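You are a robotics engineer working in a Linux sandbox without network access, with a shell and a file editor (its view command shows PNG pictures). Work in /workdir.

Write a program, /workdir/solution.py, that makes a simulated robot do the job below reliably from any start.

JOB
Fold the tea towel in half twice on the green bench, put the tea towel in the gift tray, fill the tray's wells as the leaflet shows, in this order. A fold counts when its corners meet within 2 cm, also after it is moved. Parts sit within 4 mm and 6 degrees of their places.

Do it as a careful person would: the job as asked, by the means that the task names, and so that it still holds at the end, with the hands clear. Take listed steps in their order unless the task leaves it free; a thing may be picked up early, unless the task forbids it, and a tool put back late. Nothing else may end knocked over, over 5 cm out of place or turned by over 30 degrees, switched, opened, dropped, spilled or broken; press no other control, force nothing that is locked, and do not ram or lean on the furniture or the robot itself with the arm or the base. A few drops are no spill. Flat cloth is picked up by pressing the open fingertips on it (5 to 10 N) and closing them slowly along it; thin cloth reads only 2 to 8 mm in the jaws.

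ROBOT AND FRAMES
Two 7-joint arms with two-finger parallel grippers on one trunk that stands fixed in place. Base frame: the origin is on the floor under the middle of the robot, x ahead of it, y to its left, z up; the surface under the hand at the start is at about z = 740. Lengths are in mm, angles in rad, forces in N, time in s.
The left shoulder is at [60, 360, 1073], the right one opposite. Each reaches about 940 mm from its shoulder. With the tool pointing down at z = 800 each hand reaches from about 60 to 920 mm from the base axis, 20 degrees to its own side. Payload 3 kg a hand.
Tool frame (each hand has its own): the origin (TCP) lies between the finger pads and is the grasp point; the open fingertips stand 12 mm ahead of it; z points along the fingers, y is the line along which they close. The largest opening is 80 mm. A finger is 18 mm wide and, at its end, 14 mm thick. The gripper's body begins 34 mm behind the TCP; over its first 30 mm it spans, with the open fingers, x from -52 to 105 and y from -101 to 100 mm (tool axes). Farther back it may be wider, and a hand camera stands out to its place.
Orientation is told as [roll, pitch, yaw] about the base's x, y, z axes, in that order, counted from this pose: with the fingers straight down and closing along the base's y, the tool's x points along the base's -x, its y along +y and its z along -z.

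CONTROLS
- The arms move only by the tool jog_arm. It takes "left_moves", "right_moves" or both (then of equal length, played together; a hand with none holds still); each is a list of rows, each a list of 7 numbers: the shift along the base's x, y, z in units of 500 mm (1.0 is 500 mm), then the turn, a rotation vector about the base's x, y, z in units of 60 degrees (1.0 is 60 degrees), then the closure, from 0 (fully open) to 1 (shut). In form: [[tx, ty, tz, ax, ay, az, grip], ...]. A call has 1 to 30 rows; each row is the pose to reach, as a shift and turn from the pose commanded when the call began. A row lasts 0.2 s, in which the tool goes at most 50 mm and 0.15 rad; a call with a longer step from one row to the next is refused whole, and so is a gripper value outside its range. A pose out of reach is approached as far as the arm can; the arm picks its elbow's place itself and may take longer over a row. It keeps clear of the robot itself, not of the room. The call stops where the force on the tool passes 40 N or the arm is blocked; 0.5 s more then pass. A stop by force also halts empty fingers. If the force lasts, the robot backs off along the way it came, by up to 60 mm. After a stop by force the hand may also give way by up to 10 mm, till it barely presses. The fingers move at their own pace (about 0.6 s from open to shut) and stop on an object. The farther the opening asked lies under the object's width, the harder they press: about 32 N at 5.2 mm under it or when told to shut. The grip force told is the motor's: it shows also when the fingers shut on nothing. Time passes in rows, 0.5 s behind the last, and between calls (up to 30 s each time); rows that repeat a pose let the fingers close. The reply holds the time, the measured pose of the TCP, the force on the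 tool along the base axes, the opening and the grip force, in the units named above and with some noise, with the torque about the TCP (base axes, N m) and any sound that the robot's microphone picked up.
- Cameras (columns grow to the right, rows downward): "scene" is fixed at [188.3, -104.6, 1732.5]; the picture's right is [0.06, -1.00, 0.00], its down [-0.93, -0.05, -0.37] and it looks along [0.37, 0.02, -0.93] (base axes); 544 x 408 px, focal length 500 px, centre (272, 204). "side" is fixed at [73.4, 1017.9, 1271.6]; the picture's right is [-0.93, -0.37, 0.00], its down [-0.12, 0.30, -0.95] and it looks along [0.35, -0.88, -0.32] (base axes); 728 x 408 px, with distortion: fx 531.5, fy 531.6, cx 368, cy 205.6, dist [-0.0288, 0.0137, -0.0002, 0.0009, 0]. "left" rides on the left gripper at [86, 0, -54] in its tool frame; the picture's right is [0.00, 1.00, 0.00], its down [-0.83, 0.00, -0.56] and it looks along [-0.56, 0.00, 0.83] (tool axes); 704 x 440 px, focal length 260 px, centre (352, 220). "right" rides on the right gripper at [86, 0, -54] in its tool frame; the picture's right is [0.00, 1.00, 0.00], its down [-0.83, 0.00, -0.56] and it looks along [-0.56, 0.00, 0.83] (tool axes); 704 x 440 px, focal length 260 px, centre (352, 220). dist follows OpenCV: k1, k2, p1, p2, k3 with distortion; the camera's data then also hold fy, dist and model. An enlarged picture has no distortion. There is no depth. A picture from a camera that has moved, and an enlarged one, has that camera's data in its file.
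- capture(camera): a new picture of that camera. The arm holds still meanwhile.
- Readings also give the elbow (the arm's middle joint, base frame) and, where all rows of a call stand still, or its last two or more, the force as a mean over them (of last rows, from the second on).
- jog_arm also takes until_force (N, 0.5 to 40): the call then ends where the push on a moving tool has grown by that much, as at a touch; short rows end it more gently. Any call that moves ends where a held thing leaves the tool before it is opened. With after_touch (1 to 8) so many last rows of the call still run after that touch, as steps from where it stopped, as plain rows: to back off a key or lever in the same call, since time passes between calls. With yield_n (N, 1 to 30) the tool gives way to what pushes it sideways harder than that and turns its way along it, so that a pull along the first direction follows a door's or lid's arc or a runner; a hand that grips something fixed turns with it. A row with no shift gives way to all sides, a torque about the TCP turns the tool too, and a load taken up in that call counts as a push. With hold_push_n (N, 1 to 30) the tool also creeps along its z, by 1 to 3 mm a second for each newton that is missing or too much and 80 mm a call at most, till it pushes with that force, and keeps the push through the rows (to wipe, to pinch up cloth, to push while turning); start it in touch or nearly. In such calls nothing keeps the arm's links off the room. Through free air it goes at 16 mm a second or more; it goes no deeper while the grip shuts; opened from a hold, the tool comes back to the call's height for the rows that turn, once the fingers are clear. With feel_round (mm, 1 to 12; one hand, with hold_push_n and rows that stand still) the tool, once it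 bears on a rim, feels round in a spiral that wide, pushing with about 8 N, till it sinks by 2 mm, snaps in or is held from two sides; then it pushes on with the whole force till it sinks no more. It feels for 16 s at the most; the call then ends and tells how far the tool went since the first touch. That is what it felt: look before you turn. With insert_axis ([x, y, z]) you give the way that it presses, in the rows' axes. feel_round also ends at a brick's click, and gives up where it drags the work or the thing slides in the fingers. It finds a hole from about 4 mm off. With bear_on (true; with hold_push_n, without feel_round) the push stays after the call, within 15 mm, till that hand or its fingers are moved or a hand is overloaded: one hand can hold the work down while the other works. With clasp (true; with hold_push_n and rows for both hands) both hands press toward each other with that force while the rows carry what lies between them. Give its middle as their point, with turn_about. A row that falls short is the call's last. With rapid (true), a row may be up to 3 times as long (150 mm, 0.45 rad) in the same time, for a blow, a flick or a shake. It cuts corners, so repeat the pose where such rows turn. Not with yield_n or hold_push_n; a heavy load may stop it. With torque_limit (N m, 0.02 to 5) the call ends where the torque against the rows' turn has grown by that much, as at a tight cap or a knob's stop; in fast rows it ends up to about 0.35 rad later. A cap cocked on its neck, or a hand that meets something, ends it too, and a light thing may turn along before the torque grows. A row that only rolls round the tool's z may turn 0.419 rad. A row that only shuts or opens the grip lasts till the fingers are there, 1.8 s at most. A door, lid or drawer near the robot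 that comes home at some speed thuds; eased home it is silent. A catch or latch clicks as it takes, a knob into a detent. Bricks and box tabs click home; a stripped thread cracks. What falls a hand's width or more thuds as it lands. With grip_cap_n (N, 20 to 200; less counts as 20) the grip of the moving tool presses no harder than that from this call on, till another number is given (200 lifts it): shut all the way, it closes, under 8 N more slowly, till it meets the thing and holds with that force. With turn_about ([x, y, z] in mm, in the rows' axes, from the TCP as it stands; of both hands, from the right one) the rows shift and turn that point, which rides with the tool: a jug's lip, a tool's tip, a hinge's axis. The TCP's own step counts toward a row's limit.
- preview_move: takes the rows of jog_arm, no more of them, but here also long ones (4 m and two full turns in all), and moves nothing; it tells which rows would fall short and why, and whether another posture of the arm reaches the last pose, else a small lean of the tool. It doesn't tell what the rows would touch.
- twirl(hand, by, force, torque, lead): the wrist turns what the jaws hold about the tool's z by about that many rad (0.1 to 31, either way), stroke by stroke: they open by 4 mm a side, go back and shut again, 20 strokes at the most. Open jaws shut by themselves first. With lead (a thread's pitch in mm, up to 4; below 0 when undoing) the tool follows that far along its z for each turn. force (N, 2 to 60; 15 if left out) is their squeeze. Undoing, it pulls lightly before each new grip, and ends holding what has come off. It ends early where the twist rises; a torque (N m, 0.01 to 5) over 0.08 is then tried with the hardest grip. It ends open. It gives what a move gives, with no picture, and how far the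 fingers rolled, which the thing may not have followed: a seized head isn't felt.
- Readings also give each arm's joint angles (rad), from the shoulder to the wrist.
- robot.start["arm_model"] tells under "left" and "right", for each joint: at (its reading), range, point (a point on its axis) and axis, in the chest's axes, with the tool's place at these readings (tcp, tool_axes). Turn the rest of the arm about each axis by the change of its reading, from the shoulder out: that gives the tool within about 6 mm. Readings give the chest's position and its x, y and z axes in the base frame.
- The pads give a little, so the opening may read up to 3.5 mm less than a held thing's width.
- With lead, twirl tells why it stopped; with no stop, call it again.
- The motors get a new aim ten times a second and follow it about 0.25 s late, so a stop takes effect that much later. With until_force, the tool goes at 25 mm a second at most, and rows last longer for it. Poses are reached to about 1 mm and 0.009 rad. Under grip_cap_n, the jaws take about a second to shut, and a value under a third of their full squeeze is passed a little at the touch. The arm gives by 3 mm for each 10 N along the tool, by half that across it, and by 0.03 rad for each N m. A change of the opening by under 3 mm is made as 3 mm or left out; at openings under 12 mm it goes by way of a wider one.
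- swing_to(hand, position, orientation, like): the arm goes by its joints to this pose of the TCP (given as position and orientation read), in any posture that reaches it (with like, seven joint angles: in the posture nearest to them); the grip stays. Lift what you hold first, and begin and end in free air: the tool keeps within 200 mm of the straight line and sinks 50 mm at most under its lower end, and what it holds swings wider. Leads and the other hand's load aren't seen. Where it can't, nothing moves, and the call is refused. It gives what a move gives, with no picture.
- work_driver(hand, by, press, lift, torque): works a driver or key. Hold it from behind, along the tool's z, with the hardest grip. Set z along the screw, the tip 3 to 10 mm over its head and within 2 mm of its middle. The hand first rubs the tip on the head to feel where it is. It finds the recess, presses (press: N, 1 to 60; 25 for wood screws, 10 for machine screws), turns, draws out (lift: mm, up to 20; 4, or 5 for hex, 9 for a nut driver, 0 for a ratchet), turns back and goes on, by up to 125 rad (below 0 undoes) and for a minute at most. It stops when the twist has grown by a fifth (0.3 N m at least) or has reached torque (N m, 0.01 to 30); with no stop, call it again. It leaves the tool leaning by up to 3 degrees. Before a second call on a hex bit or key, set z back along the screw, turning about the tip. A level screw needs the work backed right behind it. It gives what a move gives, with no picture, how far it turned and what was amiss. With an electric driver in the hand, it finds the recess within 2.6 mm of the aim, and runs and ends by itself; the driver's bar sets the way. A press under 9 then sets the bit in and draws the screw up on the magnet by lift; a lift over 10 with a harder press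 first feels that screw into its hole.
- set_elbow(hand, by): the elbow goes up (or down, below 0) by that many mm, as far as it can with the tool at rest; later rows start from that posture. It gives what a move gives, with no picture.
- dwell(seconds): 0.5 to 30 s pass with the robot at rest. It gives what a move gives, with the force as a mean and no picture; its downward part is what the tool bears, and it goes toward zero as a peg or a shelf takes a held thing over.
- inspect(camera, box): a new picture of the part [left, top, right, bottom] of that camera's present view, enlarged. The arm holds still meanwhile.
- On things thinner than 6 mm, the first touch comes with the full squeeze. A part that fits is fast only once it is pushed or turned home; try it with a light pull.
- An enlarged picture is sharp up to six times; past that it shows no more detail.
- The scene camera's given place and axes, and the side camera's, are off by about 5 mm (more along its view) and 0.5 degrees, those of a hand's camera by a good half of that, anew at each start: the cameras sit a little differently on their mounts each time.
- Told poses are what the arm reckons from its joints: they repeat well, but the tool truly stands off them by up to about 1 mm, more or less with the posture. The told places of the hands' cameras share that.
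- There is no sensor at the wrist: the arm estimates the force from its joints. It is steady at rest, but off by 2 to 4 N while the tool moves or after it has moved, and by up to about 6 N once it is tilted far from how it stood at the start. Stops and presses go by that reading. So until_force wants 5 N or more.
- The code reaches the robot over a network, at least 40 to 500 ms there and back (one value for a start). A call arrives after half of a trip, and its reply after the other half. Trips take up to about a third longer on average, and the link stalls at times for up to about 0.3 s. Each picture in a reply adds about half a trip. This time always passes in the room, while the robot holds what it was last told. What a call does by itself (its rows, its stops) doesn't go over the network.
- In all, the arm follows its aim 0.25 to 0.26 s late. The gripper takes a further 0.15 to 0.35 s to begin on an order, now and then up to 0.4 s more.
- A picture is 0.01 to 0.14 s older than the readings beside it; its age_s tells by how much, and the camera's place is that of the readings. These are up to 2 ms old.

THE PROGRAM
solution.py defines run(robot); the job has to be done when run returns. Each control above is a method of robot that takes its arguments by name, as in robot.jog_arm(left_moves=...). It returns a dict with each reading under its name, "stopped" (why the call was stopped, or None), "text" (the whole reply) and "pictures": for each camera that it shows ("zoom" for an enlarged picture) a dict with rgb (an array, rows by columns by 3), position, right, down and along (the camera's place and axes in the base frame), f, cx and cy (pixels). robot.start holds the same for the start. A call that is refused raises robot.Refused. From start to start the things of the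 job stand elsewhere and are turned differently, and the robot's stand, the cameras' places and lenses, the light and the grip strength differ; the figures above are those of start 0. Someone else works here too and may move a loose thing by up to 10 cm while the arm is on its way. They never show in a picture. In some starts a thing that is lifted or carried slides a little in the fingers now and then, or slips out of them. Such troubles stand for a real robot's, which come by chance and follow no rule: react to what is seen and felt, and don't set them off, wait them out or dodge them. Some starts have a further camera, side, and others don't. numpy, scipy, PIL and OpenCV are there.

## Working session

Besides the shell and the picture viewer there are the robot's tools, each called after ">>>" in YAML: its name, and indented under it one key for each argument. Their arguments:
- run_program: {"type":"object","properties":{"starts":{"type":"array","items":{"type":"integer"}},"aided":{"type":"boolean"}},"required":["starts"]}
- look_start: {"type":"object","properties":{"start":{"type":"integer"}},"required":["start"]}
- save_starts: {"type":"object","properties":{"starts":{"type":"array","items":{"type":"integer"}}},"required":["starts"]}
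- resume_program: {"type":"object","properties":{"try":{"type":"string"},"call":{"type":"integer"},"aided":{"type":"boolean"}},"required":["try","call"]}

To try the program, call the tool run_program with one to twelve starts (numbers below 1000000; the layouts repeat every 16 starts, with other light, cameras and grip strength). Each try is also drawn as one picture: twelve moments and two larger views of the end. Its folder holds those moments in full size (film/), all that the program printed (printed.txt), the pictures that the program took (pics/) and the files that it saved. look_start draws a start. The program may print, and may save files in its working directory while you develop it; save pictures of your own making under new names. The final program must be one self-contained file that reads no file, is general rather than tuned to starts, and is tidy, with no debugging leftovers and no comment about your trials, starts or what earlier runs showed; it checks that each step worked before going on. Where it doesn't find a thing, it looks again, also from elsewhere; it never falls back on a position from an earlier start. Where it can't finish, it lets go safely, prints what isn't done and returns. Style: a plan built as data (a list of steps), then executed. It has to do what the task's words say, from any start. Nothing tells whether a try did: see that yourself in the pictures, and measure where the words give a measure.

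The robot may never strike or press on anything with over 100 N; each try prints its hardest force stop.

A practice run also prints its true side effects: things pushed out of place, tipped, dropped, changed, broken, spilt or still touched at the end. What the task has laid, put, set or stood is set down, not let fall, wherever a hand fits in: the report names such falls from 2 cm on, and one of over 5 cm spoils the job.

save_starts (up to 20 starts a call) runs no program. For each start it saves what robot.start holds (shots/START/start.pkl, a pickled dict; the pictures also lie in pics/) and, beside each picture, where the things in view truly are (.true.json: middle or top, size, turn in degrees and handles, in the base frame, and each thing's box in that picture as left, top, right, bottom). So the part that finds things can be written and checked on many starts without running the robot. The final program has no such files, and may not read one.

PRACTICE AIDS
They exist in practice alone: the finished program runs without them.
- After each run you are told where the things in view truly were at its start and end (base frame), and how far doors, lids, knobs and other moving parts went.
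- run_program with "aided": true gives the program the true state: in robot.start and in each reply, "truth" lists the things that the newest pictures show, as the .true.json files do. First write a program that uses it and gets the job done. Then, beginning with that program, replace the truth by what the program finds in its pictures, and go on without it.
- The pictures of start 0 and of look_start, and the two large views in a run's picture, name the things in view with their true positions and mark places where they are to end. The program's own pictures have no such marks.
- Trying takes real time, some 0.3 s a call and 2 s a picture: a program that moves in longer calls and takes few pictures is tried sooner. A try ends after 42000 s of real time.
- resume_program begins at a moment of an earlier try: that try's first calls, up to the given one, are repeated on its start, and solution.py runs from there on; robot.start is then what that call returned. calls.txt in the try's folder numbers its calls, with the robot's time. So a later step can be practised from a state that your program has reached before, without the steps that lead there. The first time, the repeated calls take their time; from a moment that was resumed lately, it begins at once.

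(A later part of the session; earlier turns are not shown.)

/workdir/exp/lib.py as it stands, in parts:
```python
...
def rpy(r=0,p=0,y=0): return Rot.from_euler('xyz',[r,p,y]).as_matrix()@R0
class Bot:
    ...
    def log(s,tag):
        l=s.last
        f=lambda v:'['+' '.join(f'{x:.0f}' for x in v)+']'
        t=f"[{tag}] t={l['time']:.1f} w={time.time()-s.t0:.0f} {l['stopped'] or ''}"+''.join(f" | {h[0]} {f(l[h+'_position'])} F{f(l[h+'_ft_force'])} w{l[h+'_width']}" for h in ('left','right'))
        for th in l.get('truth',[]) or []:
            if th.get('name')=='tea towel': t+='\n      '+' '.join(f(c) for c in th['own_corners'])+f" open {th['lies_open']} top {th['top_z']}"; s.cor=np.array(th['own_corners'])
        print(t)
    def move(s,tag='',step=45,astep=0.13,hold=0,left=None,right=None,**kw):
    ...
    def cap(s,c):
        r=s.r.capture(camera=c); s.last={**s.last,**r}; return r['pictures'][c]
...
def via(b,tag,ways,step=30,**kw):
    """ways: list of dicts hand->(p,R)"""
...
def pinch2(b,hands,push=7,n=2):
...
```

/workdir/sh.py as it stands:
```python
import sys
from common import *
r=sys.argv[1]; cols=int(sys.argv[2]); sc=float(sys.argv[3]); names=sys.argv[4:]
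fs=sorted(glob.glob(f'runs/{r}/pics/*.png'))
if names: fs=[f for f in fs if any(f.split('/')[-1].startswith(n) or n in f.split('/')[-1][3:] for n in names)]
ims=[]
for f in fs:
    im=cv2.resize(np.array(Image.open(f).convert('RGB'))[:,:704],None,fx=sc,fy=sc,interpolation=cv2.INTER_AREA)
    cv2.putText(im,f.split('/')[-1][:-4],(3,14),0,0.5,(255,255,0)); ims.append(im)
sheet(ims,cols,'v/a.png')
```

```bash
cd /workdir; python3 sh.py 010_start0 3 0.8; grep -A1 -E "pinch|fold|expect|\[up" runs/010_start0/printed.txt | head -24
```

```text
[pinch] t=158.2 w=13  | l [449 399 1000] F[-1 -1 -0] w79.9 | r [354 30 753] F[1 -0 6] w2.0
      [350 25 740] [298 294 742] [731 354 741] [767 42 741] open 0.96 top 763.0
[fold] t=161.7 w=31  | l [449 399 1000] F[-1 -1 -0] w79.9 | r [475 180 763] F[0 -0 3] w2.0
      [474 164 744] [302 291 748] [731 354 741] [766 41 741] open 0.79 top 776.0
--
[up] t=164.1 w=43  | l [449 399 1000] F[-0 -1 -1] w79.9 | r [475 180 818] F[-0 0 0] w40.0
      [507 216 748] [301 292 747] [731 354 741] [766 41 741] open 0.8 top 774.0
--
    expect [475.45048603 180.97211152] dir [0.62932039 0.77714596] along 47.07653453860837
[away] t=168.2 w=48  | l [449 399 999] F[-1 -1 -1] w79.9 | r [399 -250 998] F[1 1 0] w79.9
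--
[pinch] t=180.3 w=83  | l [718 337 754] F[-0 0 6] w0.7 | r [399 -250 999] F[1 1 1] w79.9
      [518 222 749] [318 298 757] [718 338 740] [775 58 741] open 0.79 top 775.0
[fold] t=181.3 w=87 stopped in row 3 (left hand): the held thing left the tool; the commanded pose is now the measured one | l [696 311 795] F[-0 -2 -1] w0.0 | r [399 -250 999] F[1 0 1] w79.9
      [518 222 749] [317 298 757] [736 365 741] [775 58 741] open 0.8 top 775.0
--
[up] t=184.0 w=91  | l [593 184 819] F[0 -1 -1] w40.0 | r [399 -250 999] F[1 0 0] w79.9
      [518 222 749] [317 298 757] [736 365 741] [775 58 741] open 0.8 top 775.0
--
    expect [592.54951397 183.02788848] dir [-0.62932039 -0.77714596] along -231.69520753127586
[over] t=188.8 w=97  | l [759 71 790] F[1 -0 -0] w34.2 | r [399 -250 999] F[1 0 0] w79.9
--
[pinch] t=193.1 w=115  | l [760 71 754] F[1 -1 7] w2.5 | r [399 -250 999] F[1 0 0] w79.9
      [527 216 749] [328 292 758] [746 361 741] [764 68 740] open 0.8 top 775.0
```

View /workdir/v/a.png

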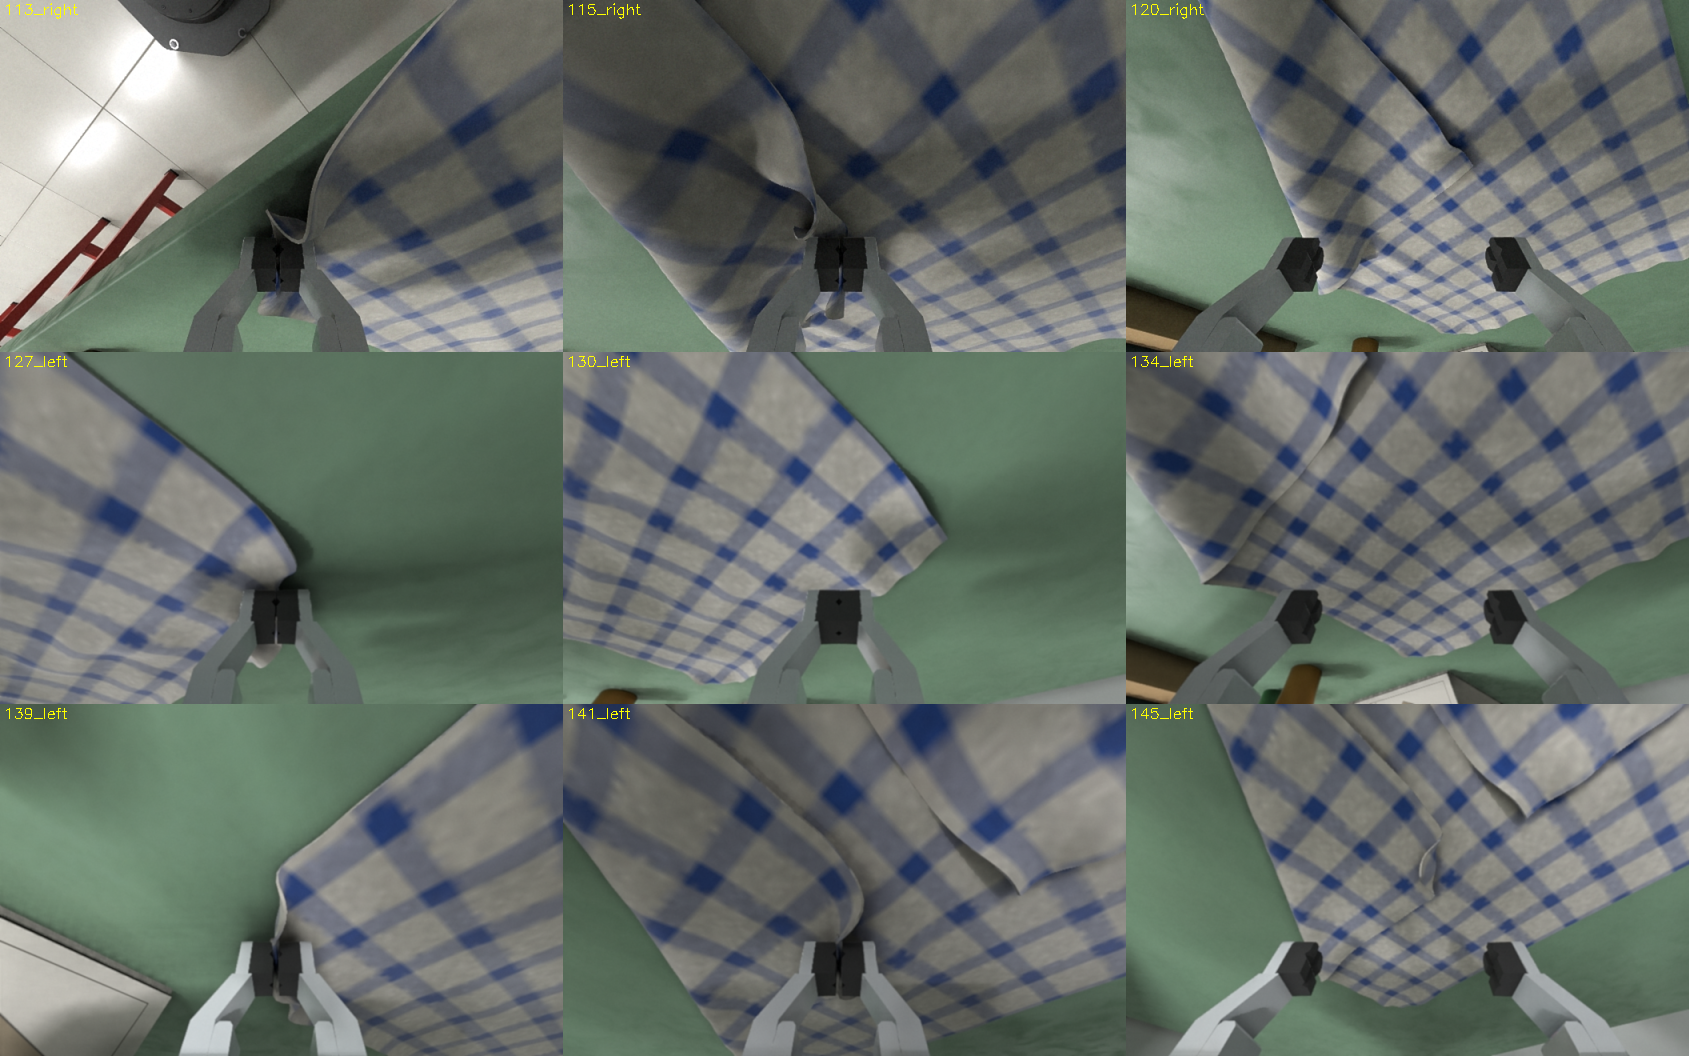

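```bash
cd /workdir; cat > exp/e9.py <<'EOF'
def gaps(b):
    c=b.cor; print('    gaps',{f'{i}{j}':round(float(np.linalg.norm(c[i]-c[j]))) for i in range(4) for j in range(i+1,4)})
def run(robot):
    b=Bot(robot); b.log('start'); c=b.cor[:,:2]
    e=(c[3]-c[0]); e/=np.linalg.norm(e); n=np.array([-e[1],e[0]]); a=math.atan2(e[1],e[0])
    mr=(c[0]+c[3])/2; pr=mr+n*20; pl=mr+n*298
    Rr=rpy(0,0,a+math.pi/2); Rl=rpy(0,0,a-math.pi/2)
    b.move('go',left=([*pl,900],Rl),right=([*pr,900],Rr))
    pinch2(b,{'right':(pr,Rr,40),'left':(pl,Rl,40)})
    b.cap('right'); b.cap('left')
    Rr=rpy(0,0,math.pi/2); Rl=rpy(0,0,-math.pi/2)
    W=lambda x,z:dict(right=([x,50,z],Rr),left=([x,328,z],Rl))
    via(b,'lift',[dict(right=([*pr,900],),left=([*pl,900],)),W(620,1000),W(700,1000)]+[W(700,1000)]*3)
    b.cap('side')
    via(b,'lay',[W(690,965),W(620,935),W(430,775),W(390,762)])
    gaps(b); b.cap('side'); b.cap('right')
    b.move('open',right=(None,None,0.3),left=(None,None,0.3))
    b.move('up',left=([390,328,850],),right=([390,50,850],)); gaps(b)
    b.cap('side')
    b.move('look',left=([420,190,1050],rpy()),right=([400,-250,1000],rpy()))
    b.cap('left'); gaps(b)
EOF
cat exp/lib.py exp/e9.py > solution.py
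```

```text
(no output)
```

>>> resume_program:
  try: "009_start0"
  call: 79
  aided: true

```text
start 0: the program ran to its end; ended at 182 s after 16 calls; force stops 0; side effects: none; picture: runs/011_start0/film.png
truly, at the start (base frame, mm): tea towel middle [498.0, 166.0, 758.0], its own corners [[425.0, 119.0, 741.0], [477.0, 52.0, 741.0], [505.0, 241.0, 741.0], [437.0, 270.0, 742.0]], 26% lying open; green bench top [695.0, -50.0, 740.0], turned 90.0 degrees; gift tray top [500.0, -293.0, 744.0], turned 90.0 degrees; copper cup middle [760.0, -293.0, 770.0], turned -135.0 degrees; copper cup middle [707.0, -95.0, 770.0], turned 84.0 degrees; tea tin middle [729.0, -210.0, 775.0], turned -135.0 degrees; pocket flask middle [740.0, -418.0, 820.0], turned -178.0 degrees; gift tray middle [500.0, -330.0, 757.0], turned -90.0 degrees
truly, at the end (base frame, mm): tea towel middle [490.0, 183.0, 742.0], its own corners [[580.0, 17.0, 741.0], [583.0, 335.0, 741.0], [584.0, 351.0, 742.0], [593.0, 34.0, 744.0]], 50% lying open; green bench top [695.0, -50.0, 740.0], turned 90.0 degrees; gift tray top [500.0, -293.0, 744.0], turned 90.0 degrees; copper cup middle [760.0, -293.0, 770.0], turned -135.0 degrees; copper cup middle [707.0, -95.0, 770.0], turned 84.0 degrees; tea tin middle [729.0, -210.0, 775.0], turned -135.0 degrees; pocket flask middle [740.0, -418.0, 820.0], turned -178.0 degrees; gift tray middle [500.0, -330.0, 757.0], turned -90.0 degrees
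[start] t=153.7 w=0  | l [449 399 999] F[-1 -1 -0] w79.9 | r [313 28 810] F[0 0 2] w79.9
      [337 10 744] [339 308 758] [741 364 741] [778 51 741] open 0.96 top 758.0
[go] t=158.2 w=4  | l [530 327 900] F[0 0 -2] w79.9 | r [556 51 900] F[0 0 1] w79.9
      [337 10 744] [339 308 758] [741 364 741] [778 51 741] open 0.96 top 758.0
[over] t=159.3 w=5  | l [530 327 790] F[1 -0 -0] w39.9 | r [556 51 790] F[-0 -1 2] w39.9
      [337 10 744] [339 308 758] [741 364 741] [778 51 741] open 0.96 top 758.0
[near] t=160.2 w=7  | l [530 327 757] F[1 -0 -1] w39.9 | r [557 50 757] F[1 0 2] w39.9
      [337 10 744] [339 308 758] [741 364 741] [778 51 741] open 0.96 top 758.0
[pinch] t=167.6 w=42  | l [530 327 754] F[1 -0 7] w2.9 | r [556 51 753] F[0 -0 8] w2.7
      [357 1 744] [334 306 758] [722 366 741] [761 50 741] open 0.91 top 758.0
[lift] t=171.6 w=62  | l [699 328 998] F[0 -1 -2] w2.8 | r [699 49 999] F[2 -0 1] w2.7
      [693 16 782] [673 320 783] [693 348 790] [693 34 783] open 0.07 top 1003.0
[lay] t=175.5 w=82  | l [389 328 761] F[2 0 -1] w2.9 | r [390 49 761] F[2 1 1] w2.7
      [580 17 741] [583 335 741] [584 351 741] [593 34 744] open 0.48 top 765.0
    gaps {'01': 318, '02': 334, '03': 22, '12': 16, '13': 301, '23': 317}
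[open] t=177.1 w=89  | l [389 328 761] F[1 0 -1] w55.6 | r [390 49 761] F[2 1 1] w55.4
      [580 17 741] [583 335 741] [584 351 742] [593 34 744] open 0.5 top 758.0
[up] t=178.3 w=91  | l [390 328 848] F[-0 -1 -2] w55.6 | r [389 49 849] F[1 -0 0] w55.4
      [580 17 741] [583 335 741] [584 351 742] [593 34 744] open 0.5 top 758.0
    gaps {'01': 318, '02': 334, '03': 22, '12': 16, '13': 301, '23': 317}
[look] t=181.8 w=95  | l [419 190 1048] F[-0 -2 -2] w55.6 | r [399 -251 999] F[0 0 1] w55.4
      [580 17 741] [583 335 741] [584 351 742] [593 34 744] open 0.5 top 758.0
    gaps {'01': 318, '02': 334, '03': 22, '12': 16, '13': 301, '23': 317}
```

```bash
cd /workdir; python3 sh.py 011_start0 4 0.7; tail -2 runs/011_start0/calls.txt
```

```text
94 181.8 s jog_arm
95 181.8 s capture
```

View /workdir/v/a.png

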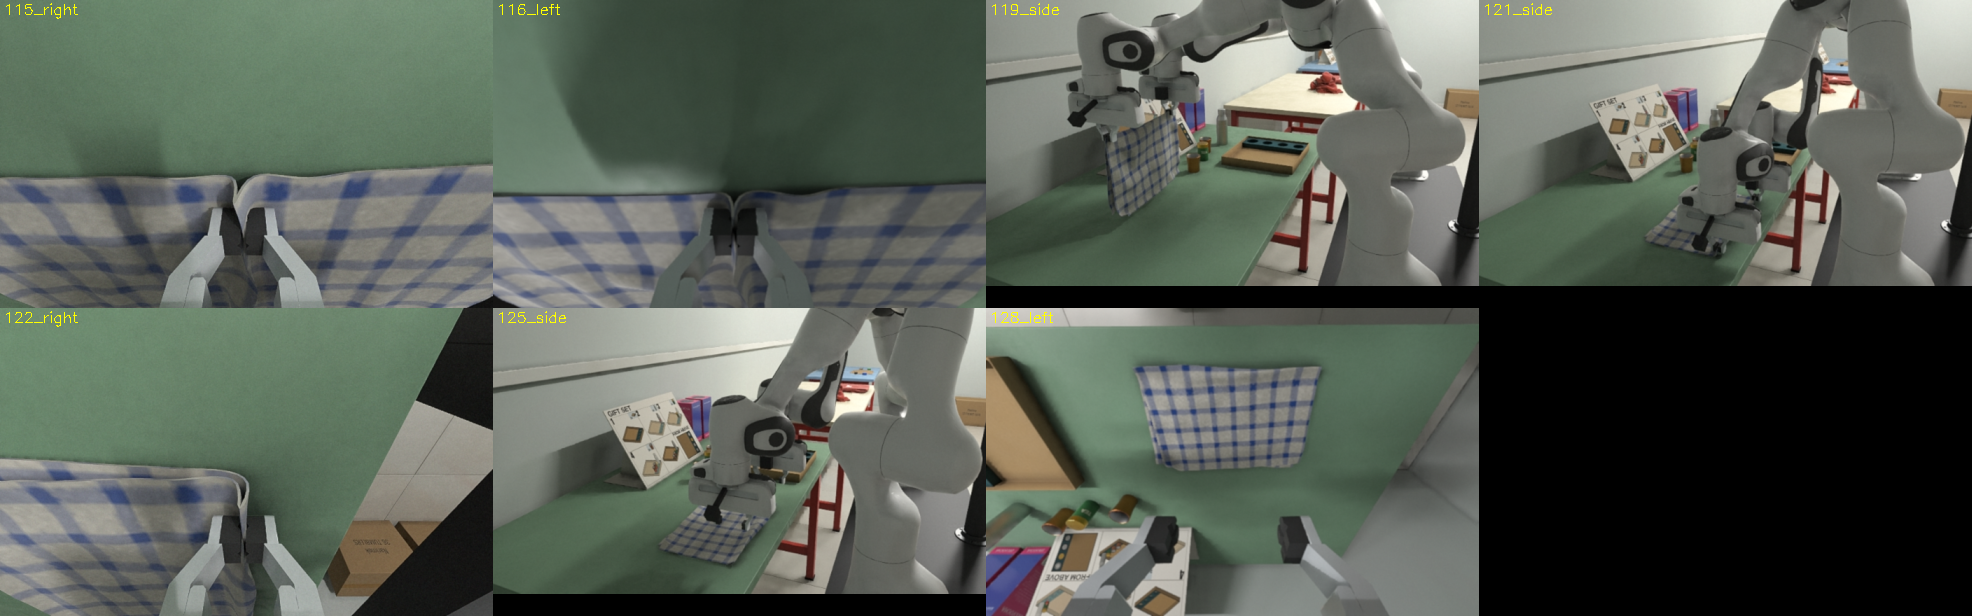

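```bash
cd /workdir; cat >> exp/lib.py <<'EOF'
def gaps(b):
    c=b.cor; print('    gaps',{f'{i}{j}':round(float(np.linalg.norm(c[i]-c[j]))) for i in range(4) for j in range(i+1,4)})
EOF
cat > exp/e10.py <<'EOF'
def run(robot):
    b=Bot(robot); b.log('start'); c=b.cor[:,:2]
    m1=(c[2]+c[3])/2; m0=c[0]+[-10,159]
    e=(m1-m0); e/=np.linalg.norm(e); a=math.atan2(e[1],e[0])
    pr=m0+e*25; pl=m1-e*20; D=np.linalg.norm(pl-pr)
    Rr=rpy(0,0,a); Rl=rpy(0,0,a)
    b.move('go',left=([*pl,900],Rl),right=([*pr,900],Rr))
    pinch2(b,{'right':(pr,Rr,40),'left':(pl,Rl,40)})
    W=lambda y,z:dict(right=([370,y,z],rpy()),left=([370+D,y,z],rpy()))
    via(b,'lift',[dict(right=([*pr,880],),left=([*pl,880],)),W(250,935)]+[W(250,935)]*3)
    b.cap('side')
    via(b,'lay',[W(240,900),W(180,875),W(50,775),W(10,762)])
    b.move('open',right=(None,None,0.3),left=(None,None,0.3))
    b.move('up',left=([370+D,10,850],),right=([370,10,850],)); gaps(b)
    b.move('look',left=([500,400,1050],rpy()),right=([450,80,1050],rpy()))
    b.cap('right')
    c=b.cor[:,:2]; m=c.mean(0)-[0,80]; e=(c[2]+c[3]-c[0]-c[1]); a=math.atan2(e[1],e[0])
    R=rpy(0,0,a+math.pi/2)
    pinch2(b,{'right':(m,R,40)}); b.cap('right'); gaps(b)
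    V=lambda x,z:dict(right=([x,m[1],z],rpy(0,0,math.pi/2)))
    via(b,'lift',[dict(right=([*m,900],)),V(620,1000),V(700,1000)]+[V(700,1000)]*3); gaps(b)
    b.cap('side')
    via(b,'lay',[V(690,965),V(620,935),V(430,775),V(390,764)])
    gaps(b); b.cap('side'); b.cap('scene')
    b.move('open',right=(None,None,0.3))
    b.move('up',right=([390,m[1],850],)); gaps(b)
    b.move('look',right=([440,m[1],950],rpy()))
    b.cap('right')
EOF
cat exp/lib.py exp/e10.py > solution.py
```

```text
(no output)
```

>>> resume_program:
  try: "009_start0"
  call: 79
  aided: true

```text
start 0: the program ran to its end; ended at 207 s after 24 calls; force stops 0; side effects: none; picture: runs/012_start0/film.png
truly, at the start (base frame, mm): tea towel middle [498.0, 166.0, 758.0], its own corners [[425.0, 119.0, 741.0], [477.0, 52.0, 741.0], [505.0, 241.0, 741.0], [437.0, 270.0, 742.0]], 26% lying open; green bench top [695.0, -50.0, 740.0], turned 90.0 degrees; gift tray top [500.0, -293.0, 744.0], turned 90.0 degrees; copper cup middle [760.0, -293.0, 770.0], turned -135.0 degrees; copper cup middle [707.0, -95.0, 770.0], turned 84.0 degrees; tea tin middle [729.0, -210.0, 775.0], turned -135.0 degrees; pocket flask middle [740.0, -418.0, 820.0], turned -178.0 degrees; gift tray middle [500.0, -330.0, 757.0], turned -90.0 degrees
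truly, at the end (base frame, mm): tea towel middle [514.0, 106.0, 753.0], its own corners [[543.0, 121.0, 741.0], [567.0, 161.0, 741.0], [609.0, 150.0, 741.0], [612.0, 35.0, 741.0]], 24% lying open; green bench top [695.0, -50.0, 740.0], turned 90.0 degrees; gift tray top [500.0, -293.0, 744.0], turned 90.0 degrees; copper cup middle [760.0, -293.0, 770.0], turned -135.0 degrees; copper cup middle [707.0, -95.0, 770.0], turned 84.0 degrees; tea tin middle [729.0, -210.0, 775.0], turned -135.0 degrees; pocket flask middle [740.0, -418.0, 820.0], turned -178.0 degrees
 [336 246 784] [365 273 788] [786 251 778] [775 252 779] open 0.14 top 938.0
[lay] t=175.1 w=69  | l [757 70 788] F[-0 0 -1] w2.7 | r [370 49 774] F[-0 0 2] w2.2
      [326 167 741] [356 177 760] [781 203 745] [777 198 744] open 0.48 top 791.0
[open] t=176.5 w=73  | l [756 71 788] F[-1 1 -1] w55.7 | r [370 49 774] F[-0 0 2] w56.4
      [326 167 741] [356 178 760] [781 203 744] [777 198 744] open 0.51 top 773.0
[up] t=178.2 w=74  | l [757 71 876] F[1 -1 -1] w55.7 | r [370 50 861] F[1 0 -0] w56.4
      [326 167 741] [356 178 760] [781 203 744] [777 198 744] open 0.51 top 773.0
    gaps {'01': 37, '02': 456, '03': 452, '12': 426, '13': 422, '23': 6}
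[look] t=181.2 w=77  | l [500 399 1050] F[0 -3 -0] w55.7 | r [450 80 1050] F[1 -0 1] w56.4
      [326 167 741] [356 178 760] [781 203 744] [777 198 744] open 0.51 top 773.0
[over] t=184.5 w=81  | l [500 400 1050] F[-0 -2 -1] w55.7 | r [560 107 790] F[0 -0 1] w40.5
      [326 167 741] [356 178 760] [781 203 744] [777 198 744] open 0.51 top 773.0
[near] t=185.4 w=82  | l [500 399 1050] F[0 -2 -1] w55.7 | r [560 107 758] F[0 -0 1] w40.5
      [326 167 741] [356 178 760] [781 203 744] [777 198 744] open 0.51 top 773.0
[pinch] t=193.2 w=122  | l [500 399 1050] F[0 -2 -1] w55.7 | r [560 107 753] F[1 -0 8] w2.4
      [335 166 741] [365 177 760] [770 199 744] [768 195 743] open 0.47 top 774.0
    gaps {'01': 37, '02': 436, '03': 434, '12': 406, '13': 404, '23': 5}
[lift] t=196.9 w=143  | l [500 400 1050] F[0 -2 -1] w55.7 | r [700 106 998] F[0 -1 -0] w2.4
      [622 124 741] [688 170 788] [719 145 762] [679 72 755] open 0.11 top 1001.0
    gaps {'01': 93, '02': 101, '03': 78, '12': 48, '13': 104, '23': 84}
[lay] t=200.8 w=167  | l [500 399 1050] F[0 -2 -0] w55.7 | r [389 105 762] F[1 0 2] w2.4
      [542 121 741] [566 161 741] [607 150 741] [610 34 741] open 0.23 top 788.0
    gaps {'01': 47, '02': 71, '03': 110, '12': 42, '13': 134, '23': 116}
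[open] t=202.4 w=175  | l [500 400 1050] F[-0 -2 -0] w55.7 | r [389 106 762] F[1 0 2] w56.0
      [543 121 741] [567 161 741] [609 150 741] [612 35 741] open 0.24 top 787.0
[up] t=203.5 w=179  | l [500 400 1050] F[-0 -2 0] w55.7 | r [390 106 849] F[0 0 3] w56.0
      [543 121 741] [567 161 741] [609 150 741] [612 35 741] open 0.24 top 786.0
    gaps {'01': 47, '02': 72, '03': 110, '12': 43, '13': 134, '23': 115}
[look] t=206.7 w=182  | l [500 400 1050] F[0 -2 -0] w55.7 | r [440 106 949] F[1 -0 1] w56.0
      [543 121 741] [567 161 741] [609 150 741] [612 35 741] open 0.24 top 786.0
```

```bash
cd /workdir; python3 sh.py 012_start0 4 0.7; tail -12 runs/012_start0/calls.txt | tr '\n' ';'; head -16 runs/012_start0/printed.txt
```

```text
92 185.4 s jog_arm;93 193.2 s jog_arm;94 193.2 s capture;95 196.9 s jog_arm;96 197.0 s capture;97 200.8 s jog_arm;98 200.9 s capture;99 201.0 s capture;100 202.4 s jog_arm;101 203.5 s jog_arm;102 206.7 s jog_arm;103 206.8 s capture;[start] t=153.7 w=0  | l [449 399 999] F[-1 -1 -0] w79.9 | r [313 28 810] F[0 0 2] w79.9
      [337 10 744] [339 308 758] [741 364 741] [778 51 741] open 0.96 top 758.0
[go] t=157.9 w=4  | l [740 206 900] F[-0 1 -1] w79.9 | r [352 171 900] F[1 -0 0] w79.9
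      [337 10 744] [339 308 758] [741 364 741] [778 51 741] open 0.96 top 758.0
[over] t=159.2 w=5  | l [740 206 791] F[1 -1 -1] w39.9 | r [352 171 790] F[1 -1 1] w39.9
      [337 10 744] [339 308 758] [741 364 741] [778 51 741] open 0.96 top 758.0
[near] t=160.1 w=7  | l [740 206 758] F[0 -0 -1] w39.9 | r [352 172 757] F[1 0 1] w39.9
      [337 10 744] [339 309 758] [741 364 741] [778 51 741] open 0.96 top 758.0
[pinch] t=168.3 w=37  | l [741 206 754] F[0 -1 6] w2.7 | r [352 172 753] F[-0 1 7] w2.2
      [329 41 744] [326 293 758] [753 345 741] [775 66 741] open 0.88 top 762.0
[lift] t=171.2 w=51  | l [758 251 932] F[-1 -1 -2] w2.7 | r [370 249 933] F[2 0 1] w2.2
      [336 246 784] [365 273 788] [786 251 778] [775 252 779] open 0.14 top 938.0
[lay] t=175.1 w=69  | l [757 70 788] F[-0 0 -1] w2.7 | r [370 49 774] F[-0 0 2] w2.2
      [326 167 741] [356 177 760] [781 203 745] [777 198 744] open 0.48 top 791.0
[open] t=176.5 w=73  | l [756 71 788] F[-1 1 -1] w55.7 | r [370 49 774] F[-0 0 2] w56.4
      [326 167 741] [356 178 760] [781 203 744] [777 198 744] open 0.51 top 773.0
```

View /workdir/v/a.png

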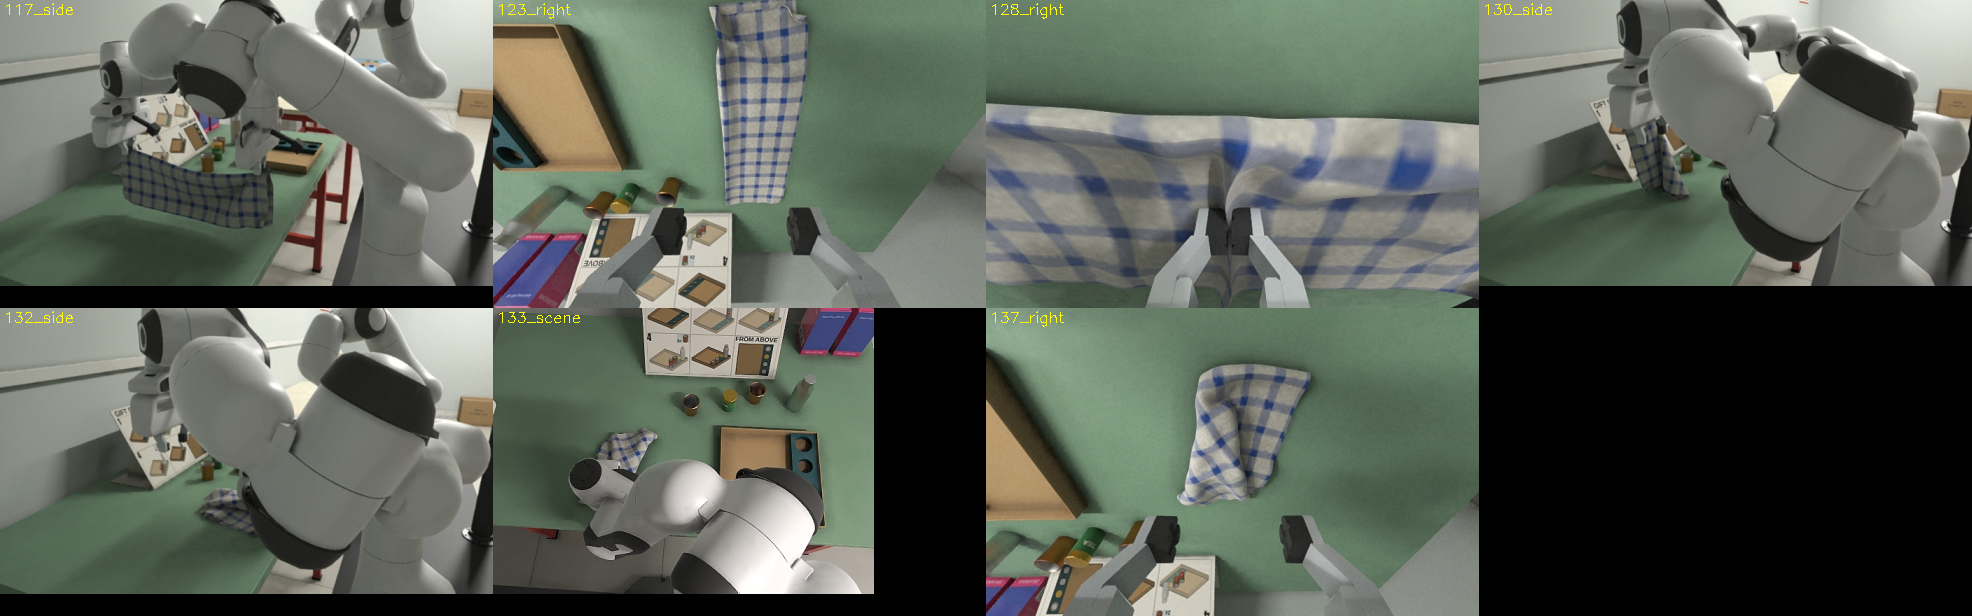

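```bash
cd /workdir; cat > exp/e11.py <<'EOF'
def run(robot):
    b=Bot(robot); b.log('start'); c=b.cor[:,:2]
    ym=c[:,1].mean()
    pr=np.array([392,ym]); pl=np.array([560,ym])
    Rr=rpy(0,0,0); Rl=rpy(0,0,-math.pi+0.001)
    b.move('go',left=([560,ym+150,900],rpy(0,0,-1.6)),right=([392,ym-150,900],Rr))
    b.move('go',left=([560,ym+100,900],Rl))
    r=b.move('go',left=([*pl,850],Rl),right=([*pr,850],Rr)); print(r['text'][-900:])
    b.cap('side'); b.cap('scene')
    pinch2(b,{'right':(pr,Rr,66),'left':(pl,Rl,66)},n=3); gaps(b)
    b.cap('right'); b.cap('left')
    W=lambda y,z:dict(right=([392,y,z],),left=([560,y,z],))
    via(b,'lift',[W(ym,880),W(250,930)]+[W(250,930)]*3); gaps(b)
    b.cap('side')
    via(b,'lay',[W(240,890),W(180,865),W(70,780),W(30,768)])
    gaps(b); b.cap('side'); b.cap('right')
    b.move('open',right=(None,None,0.3),left=(None,None,0.3))
    b.move('up',left=([560,30,870],),right=([392,30,870],)); gaps(b)
    b.move('look',left=([560,400,1000],),right=([440,100,950],rpy()))
    b.cap('right'); gaps(b)
EOF
cat exp/lib.py exp/e11.py > solution.py
```

```text
(no output)
```

>>> resume_program:
  try: "011_start0"
  call: 94
  aided: true

```text
start 0: the program ran to its end; ended at 206 s after 19 calls; force stops 0; side effects: none; picture: runs/013_start0/film.png
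truly, at the start (base frame, mm): tea towel middle [498.0, 166.0, 758.0], its own corners [[425.0, 119.0, 741.0], [477.0, 52.0, 741.0], [505.0, 241.0, 741.0], [437.0, 270.0, 742.0]], 26% lying open; green bench top [695.0, -50.0, 740.0], turned 90.0 degrees; gift tray top [500.0, -293.0, 744.0], turned 90.0 degrees; copper cup middle [760.0, -293.0, 770.0], turned -135.0 degrees; copper cup middle [707.0, -95.0, 770.0], turned 84.0 degrees; tea tin middle [729.0, -210.0, 775.0], turned -135.0 degrees; pocket flask middle [740.0, -418.0, 820.0], turned -178.0 degrees; gift tray middle [500.0, -330.0, 757.0], turned -90.0 degrees
truly, at the end (base frame, mm): tea towel middle [490.0, 183.0, 742.0], its own corners [[580.0, 17.0, 741.0], [583.0, 335.0, 741.0], [584.0, 351.0, 742.0], [593.0, 34.0, 744.0]], 50% lying open; green bench top [695.0, -50.0, 740.0], turned 90.0 degrees; gift tray top [500.0, -293.0, 744.0], turned 90.0 degrees; copper cup middle [760.0, -293.0, 770.0], turned -135.0 degrees; copper cup middle [707.0, -95.0, 770.0], turned 84.0 degrees; tea tin middle [729.0, -210.0, 775.0], turned -135.0 degrees; pocket flask middle [740.0, -418.0, 820.0], turned -178.0 degrees
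]
right_torque: [0.27, 0.03, 0.0]
right_width: 79.5
right_finger_force: 0.2
right_joint angles: [0.545, 0.454, 0.435, 2.065, -0.298, 0.682, 1.171]
right_elbow: [218.0, -223.9, 1324.0]
right hand out of reach, approached as far as the arm can: row 3 (row 3: the arm would meet the other arm; short by 21.0 mm and 0.0 rad)
left joints allow a turn about the tool's z of: [1.396, 0.0]
right joints allow a turn about the tool's z of: [1.396, -4.538]
chest position: [-0.1, 0.2, 1072.9]
chest axes: [[1.0, 0.0, 0.0001], [0.0, 1.0, 0.0], [-0.0001, 0.0, 1.0]]
[over] t=194.2 w=13 stopped in row 3 (left hand): the arm was blocked (arm near the other arm); the commanded pose is now the measured one | l [562 208 843] F[0 0 -2] w65.7 | r [394 143 843] F[1 -1 1] w65.5
      [580 17 741] [583 335 741] [584 351 742] [593 34 744] open 0.5 top 758.0
[near] t=195.9 w=15  | l [559 193 795] F[0 -1 -1] w65.7 | r [391 157 817] F[0 0 1] w65.5
      [580 17 741] [583 335 741] [584 351 742] [593 34 744] open 0.5 top 758.0
[pinch] t=198.9 w=19  | l [559 193 775] F[-1 -0 -1] w0.0 | r [391 158 803] F[1 1 1] w0.0
      [580 17 741] [583 335 741] [584 351 742] [593 34 744] open 0.5 top 758.0
    gaps {'01': 318, '02': 334, '03': 22, '12': 16, '13': 301, '23': 317}
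[lift] t=200.6 w=22 stopped in row 2 (left hand): the arm was blocked (arm near the other arm); the commanded pose is now the measured one | l [559 192 786] F[-0 -1 -1] w0.0 | r [390 160 810] F[-0 1 1] w0.0
      [580 17 741] [583 335 741] [584 351 742] [593 34 744] open 0.5 top 758.0
    gaps {'01': 318, '02': 334, '03': 22, '12': 16, '13': 301, '23': 317}
[lay] t=201.6 w=25  | l [560 204 811] F[0 -0 -0] w0.0 | r [391 164 813] F[0 0 1] w0.0
      [580 17 741] [583 335 741] [584 351 742] [593 34 744] open 0.5 top 758.0
    gaps {'01': 318, '02': 334, '03': 22, '12': 16, '13': 301, '23': 317}
[open] t=203.2 w=27  | l [560 204 811] F[0 -0 -0] w55.9 | r [391 164 813] F[0 0 1] w55.7
      [580 17 741] [583 335 741] [584 351 742] [593 34 744] open 0.5 top 758.0
[up] t=204.4 w=29  | l [559 204 914] F[-0 1 -1] w55.9 | r [390 163 915] F[1 -1 0] w55.7
      [580 17 741] [583 335 741] [584 351 742] [593 34 744] open 0.5 top 758.0
    gaps {'01': 318, '02': 334, '03': 22, '12': 16, '13': 301, '23': 317}
[look] t=206.0 w=30  | l [560 400 999] F[0 -0 -1] w55.9 | r [440 101 950] F[0 0 1] w55.7
      [580 17 741] [583 335 741] [584 351 742] [593 34 744] open 0.5 top 758.0
    gaps {'01': 318, '02': 334, '03': 22, '12': 16, '13': 301, '23': 317}
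```

```bash
cd /workdir; python3 sh.py 013_start0 4 0.7; tail -12 runs/013_start0/calls.txt | tr '\n' ';'; head -30 runs/013_start0/printed.txt
```

```text
102 198.9 s jog_arm;103 198.9 s capture;104 199.1 s capture;105 200.6 s jog_arm;106 200.7 s capture;107 201.6 s jog_arm;108 201.7 s capture;109 201.8 s capture;110 203.2 s jog_arm;111 204.4 s jog_arm;112 206.0 s jog_arm;113 206.0 s capture;[start] t=181.8 w=0  | l [419 190 1048] F[-0 -2 -2] w55.6 | r [399 -251 999] F[0 0 1] w55.4
      [580 17 741] [583 335 741] [584 351 742] [593 34 744] open 0.5 top 758.0
[go] t=185.1 w=4  | l [560 334 900] F[1 -0 0] w79.7 | r [393 35 900] F[1 -0 1] w79.5
      [580 17 741] [583 335 741] [584 351 742] [593 34 744] open 0.5 top 758.0
[go] t=188.0 w=7  | l [561 284 900] F[0 -1 -0] w79.7 | r [392 34 900] F[1 -1 2] w79.5
      [580 17 741] [583 335 741] [584 351 742] [593 34 744] open 0.5 top 758.0
[go] t=192.0 w=11  | l [561 216 866] F[0 0 -1] w79.7 | r [392 127 869] F[1 -1 1] w79.5
      [580 17 741] [583 335 741] [584 351 742] [593 34 744] open 0.5 top 758.0
ft_joint angles: [-0.66, 0.44, 0.909, 2.297, -0.593, 0.651, -2.442]
left_elbow: [243.1, 418.9, 1337.1]
left hand out of reach, approached as far as the arm can: row 3 (row 3: the arm would meet the other arm; short by 8.0 mm and 0.0 rad)
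right_position: [392.4, 127.2, 868.7]
right_orientation: [-0.002, 0.0, 0.002]
right_ft_force: [0.6, -1.0, 1.2]
right_torque: [0.27, 0.03, 0.0]
right_width: 79.5
right_finger_force: 0.2
right_joint angles: [0.545, 0.454, 0.435, 2.065, -0.298, 0.682, 1.171]
right_elbow: [218.0, -223.9, 1324.0]
right hand out of reach, approached as far as the arm can: row 3 (row 3: the arm would meet the other arm; short by 21.0 mm and 0.0 rad)
left joints allow a turn about the tool's z of: [1.396, 0.0]
right joints allow a turn about the tool's z of: [1.396, -4.538]
chest position: [-0.1, 0.2, 1072.9]
chest axes: [[1.0, 0.0, 0.0001], [0.0, 1.0, 0.0], [-0.0001, 0.0, 1.0]]
[over] t=194.2 w=13 stopped in row 3 (left hand): the arm was blocked (arm near the other arm); the commanded pose is now the measured one | l [562 208 843] F[0 0 -2] w65.7 | r [394 143 843] F[1 -1 1] w65.5
      [580 17 741] [583 335 741] [584 351 742] [593 34 744] open 0.5 top 758.0
[near] t=195.9 w=15  | l [559 193 795] F[0 -1 -1] w65.7 | r [391 157 817] F[0 0 1] w65.5
      [580 17 741] [583 335 741] [584 351 742] [593 34 744] open 0.5 top 758.0
[pinch] t=198.9 w=19  | l [559 193 775] F[-1 -0 -1] w0.0 | r [391 158 803] F[1 1 1] w0.0
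      [580 17 741] [583 335 741] [584 351 742] [593 34 744] open 0.5 top 758.0
```

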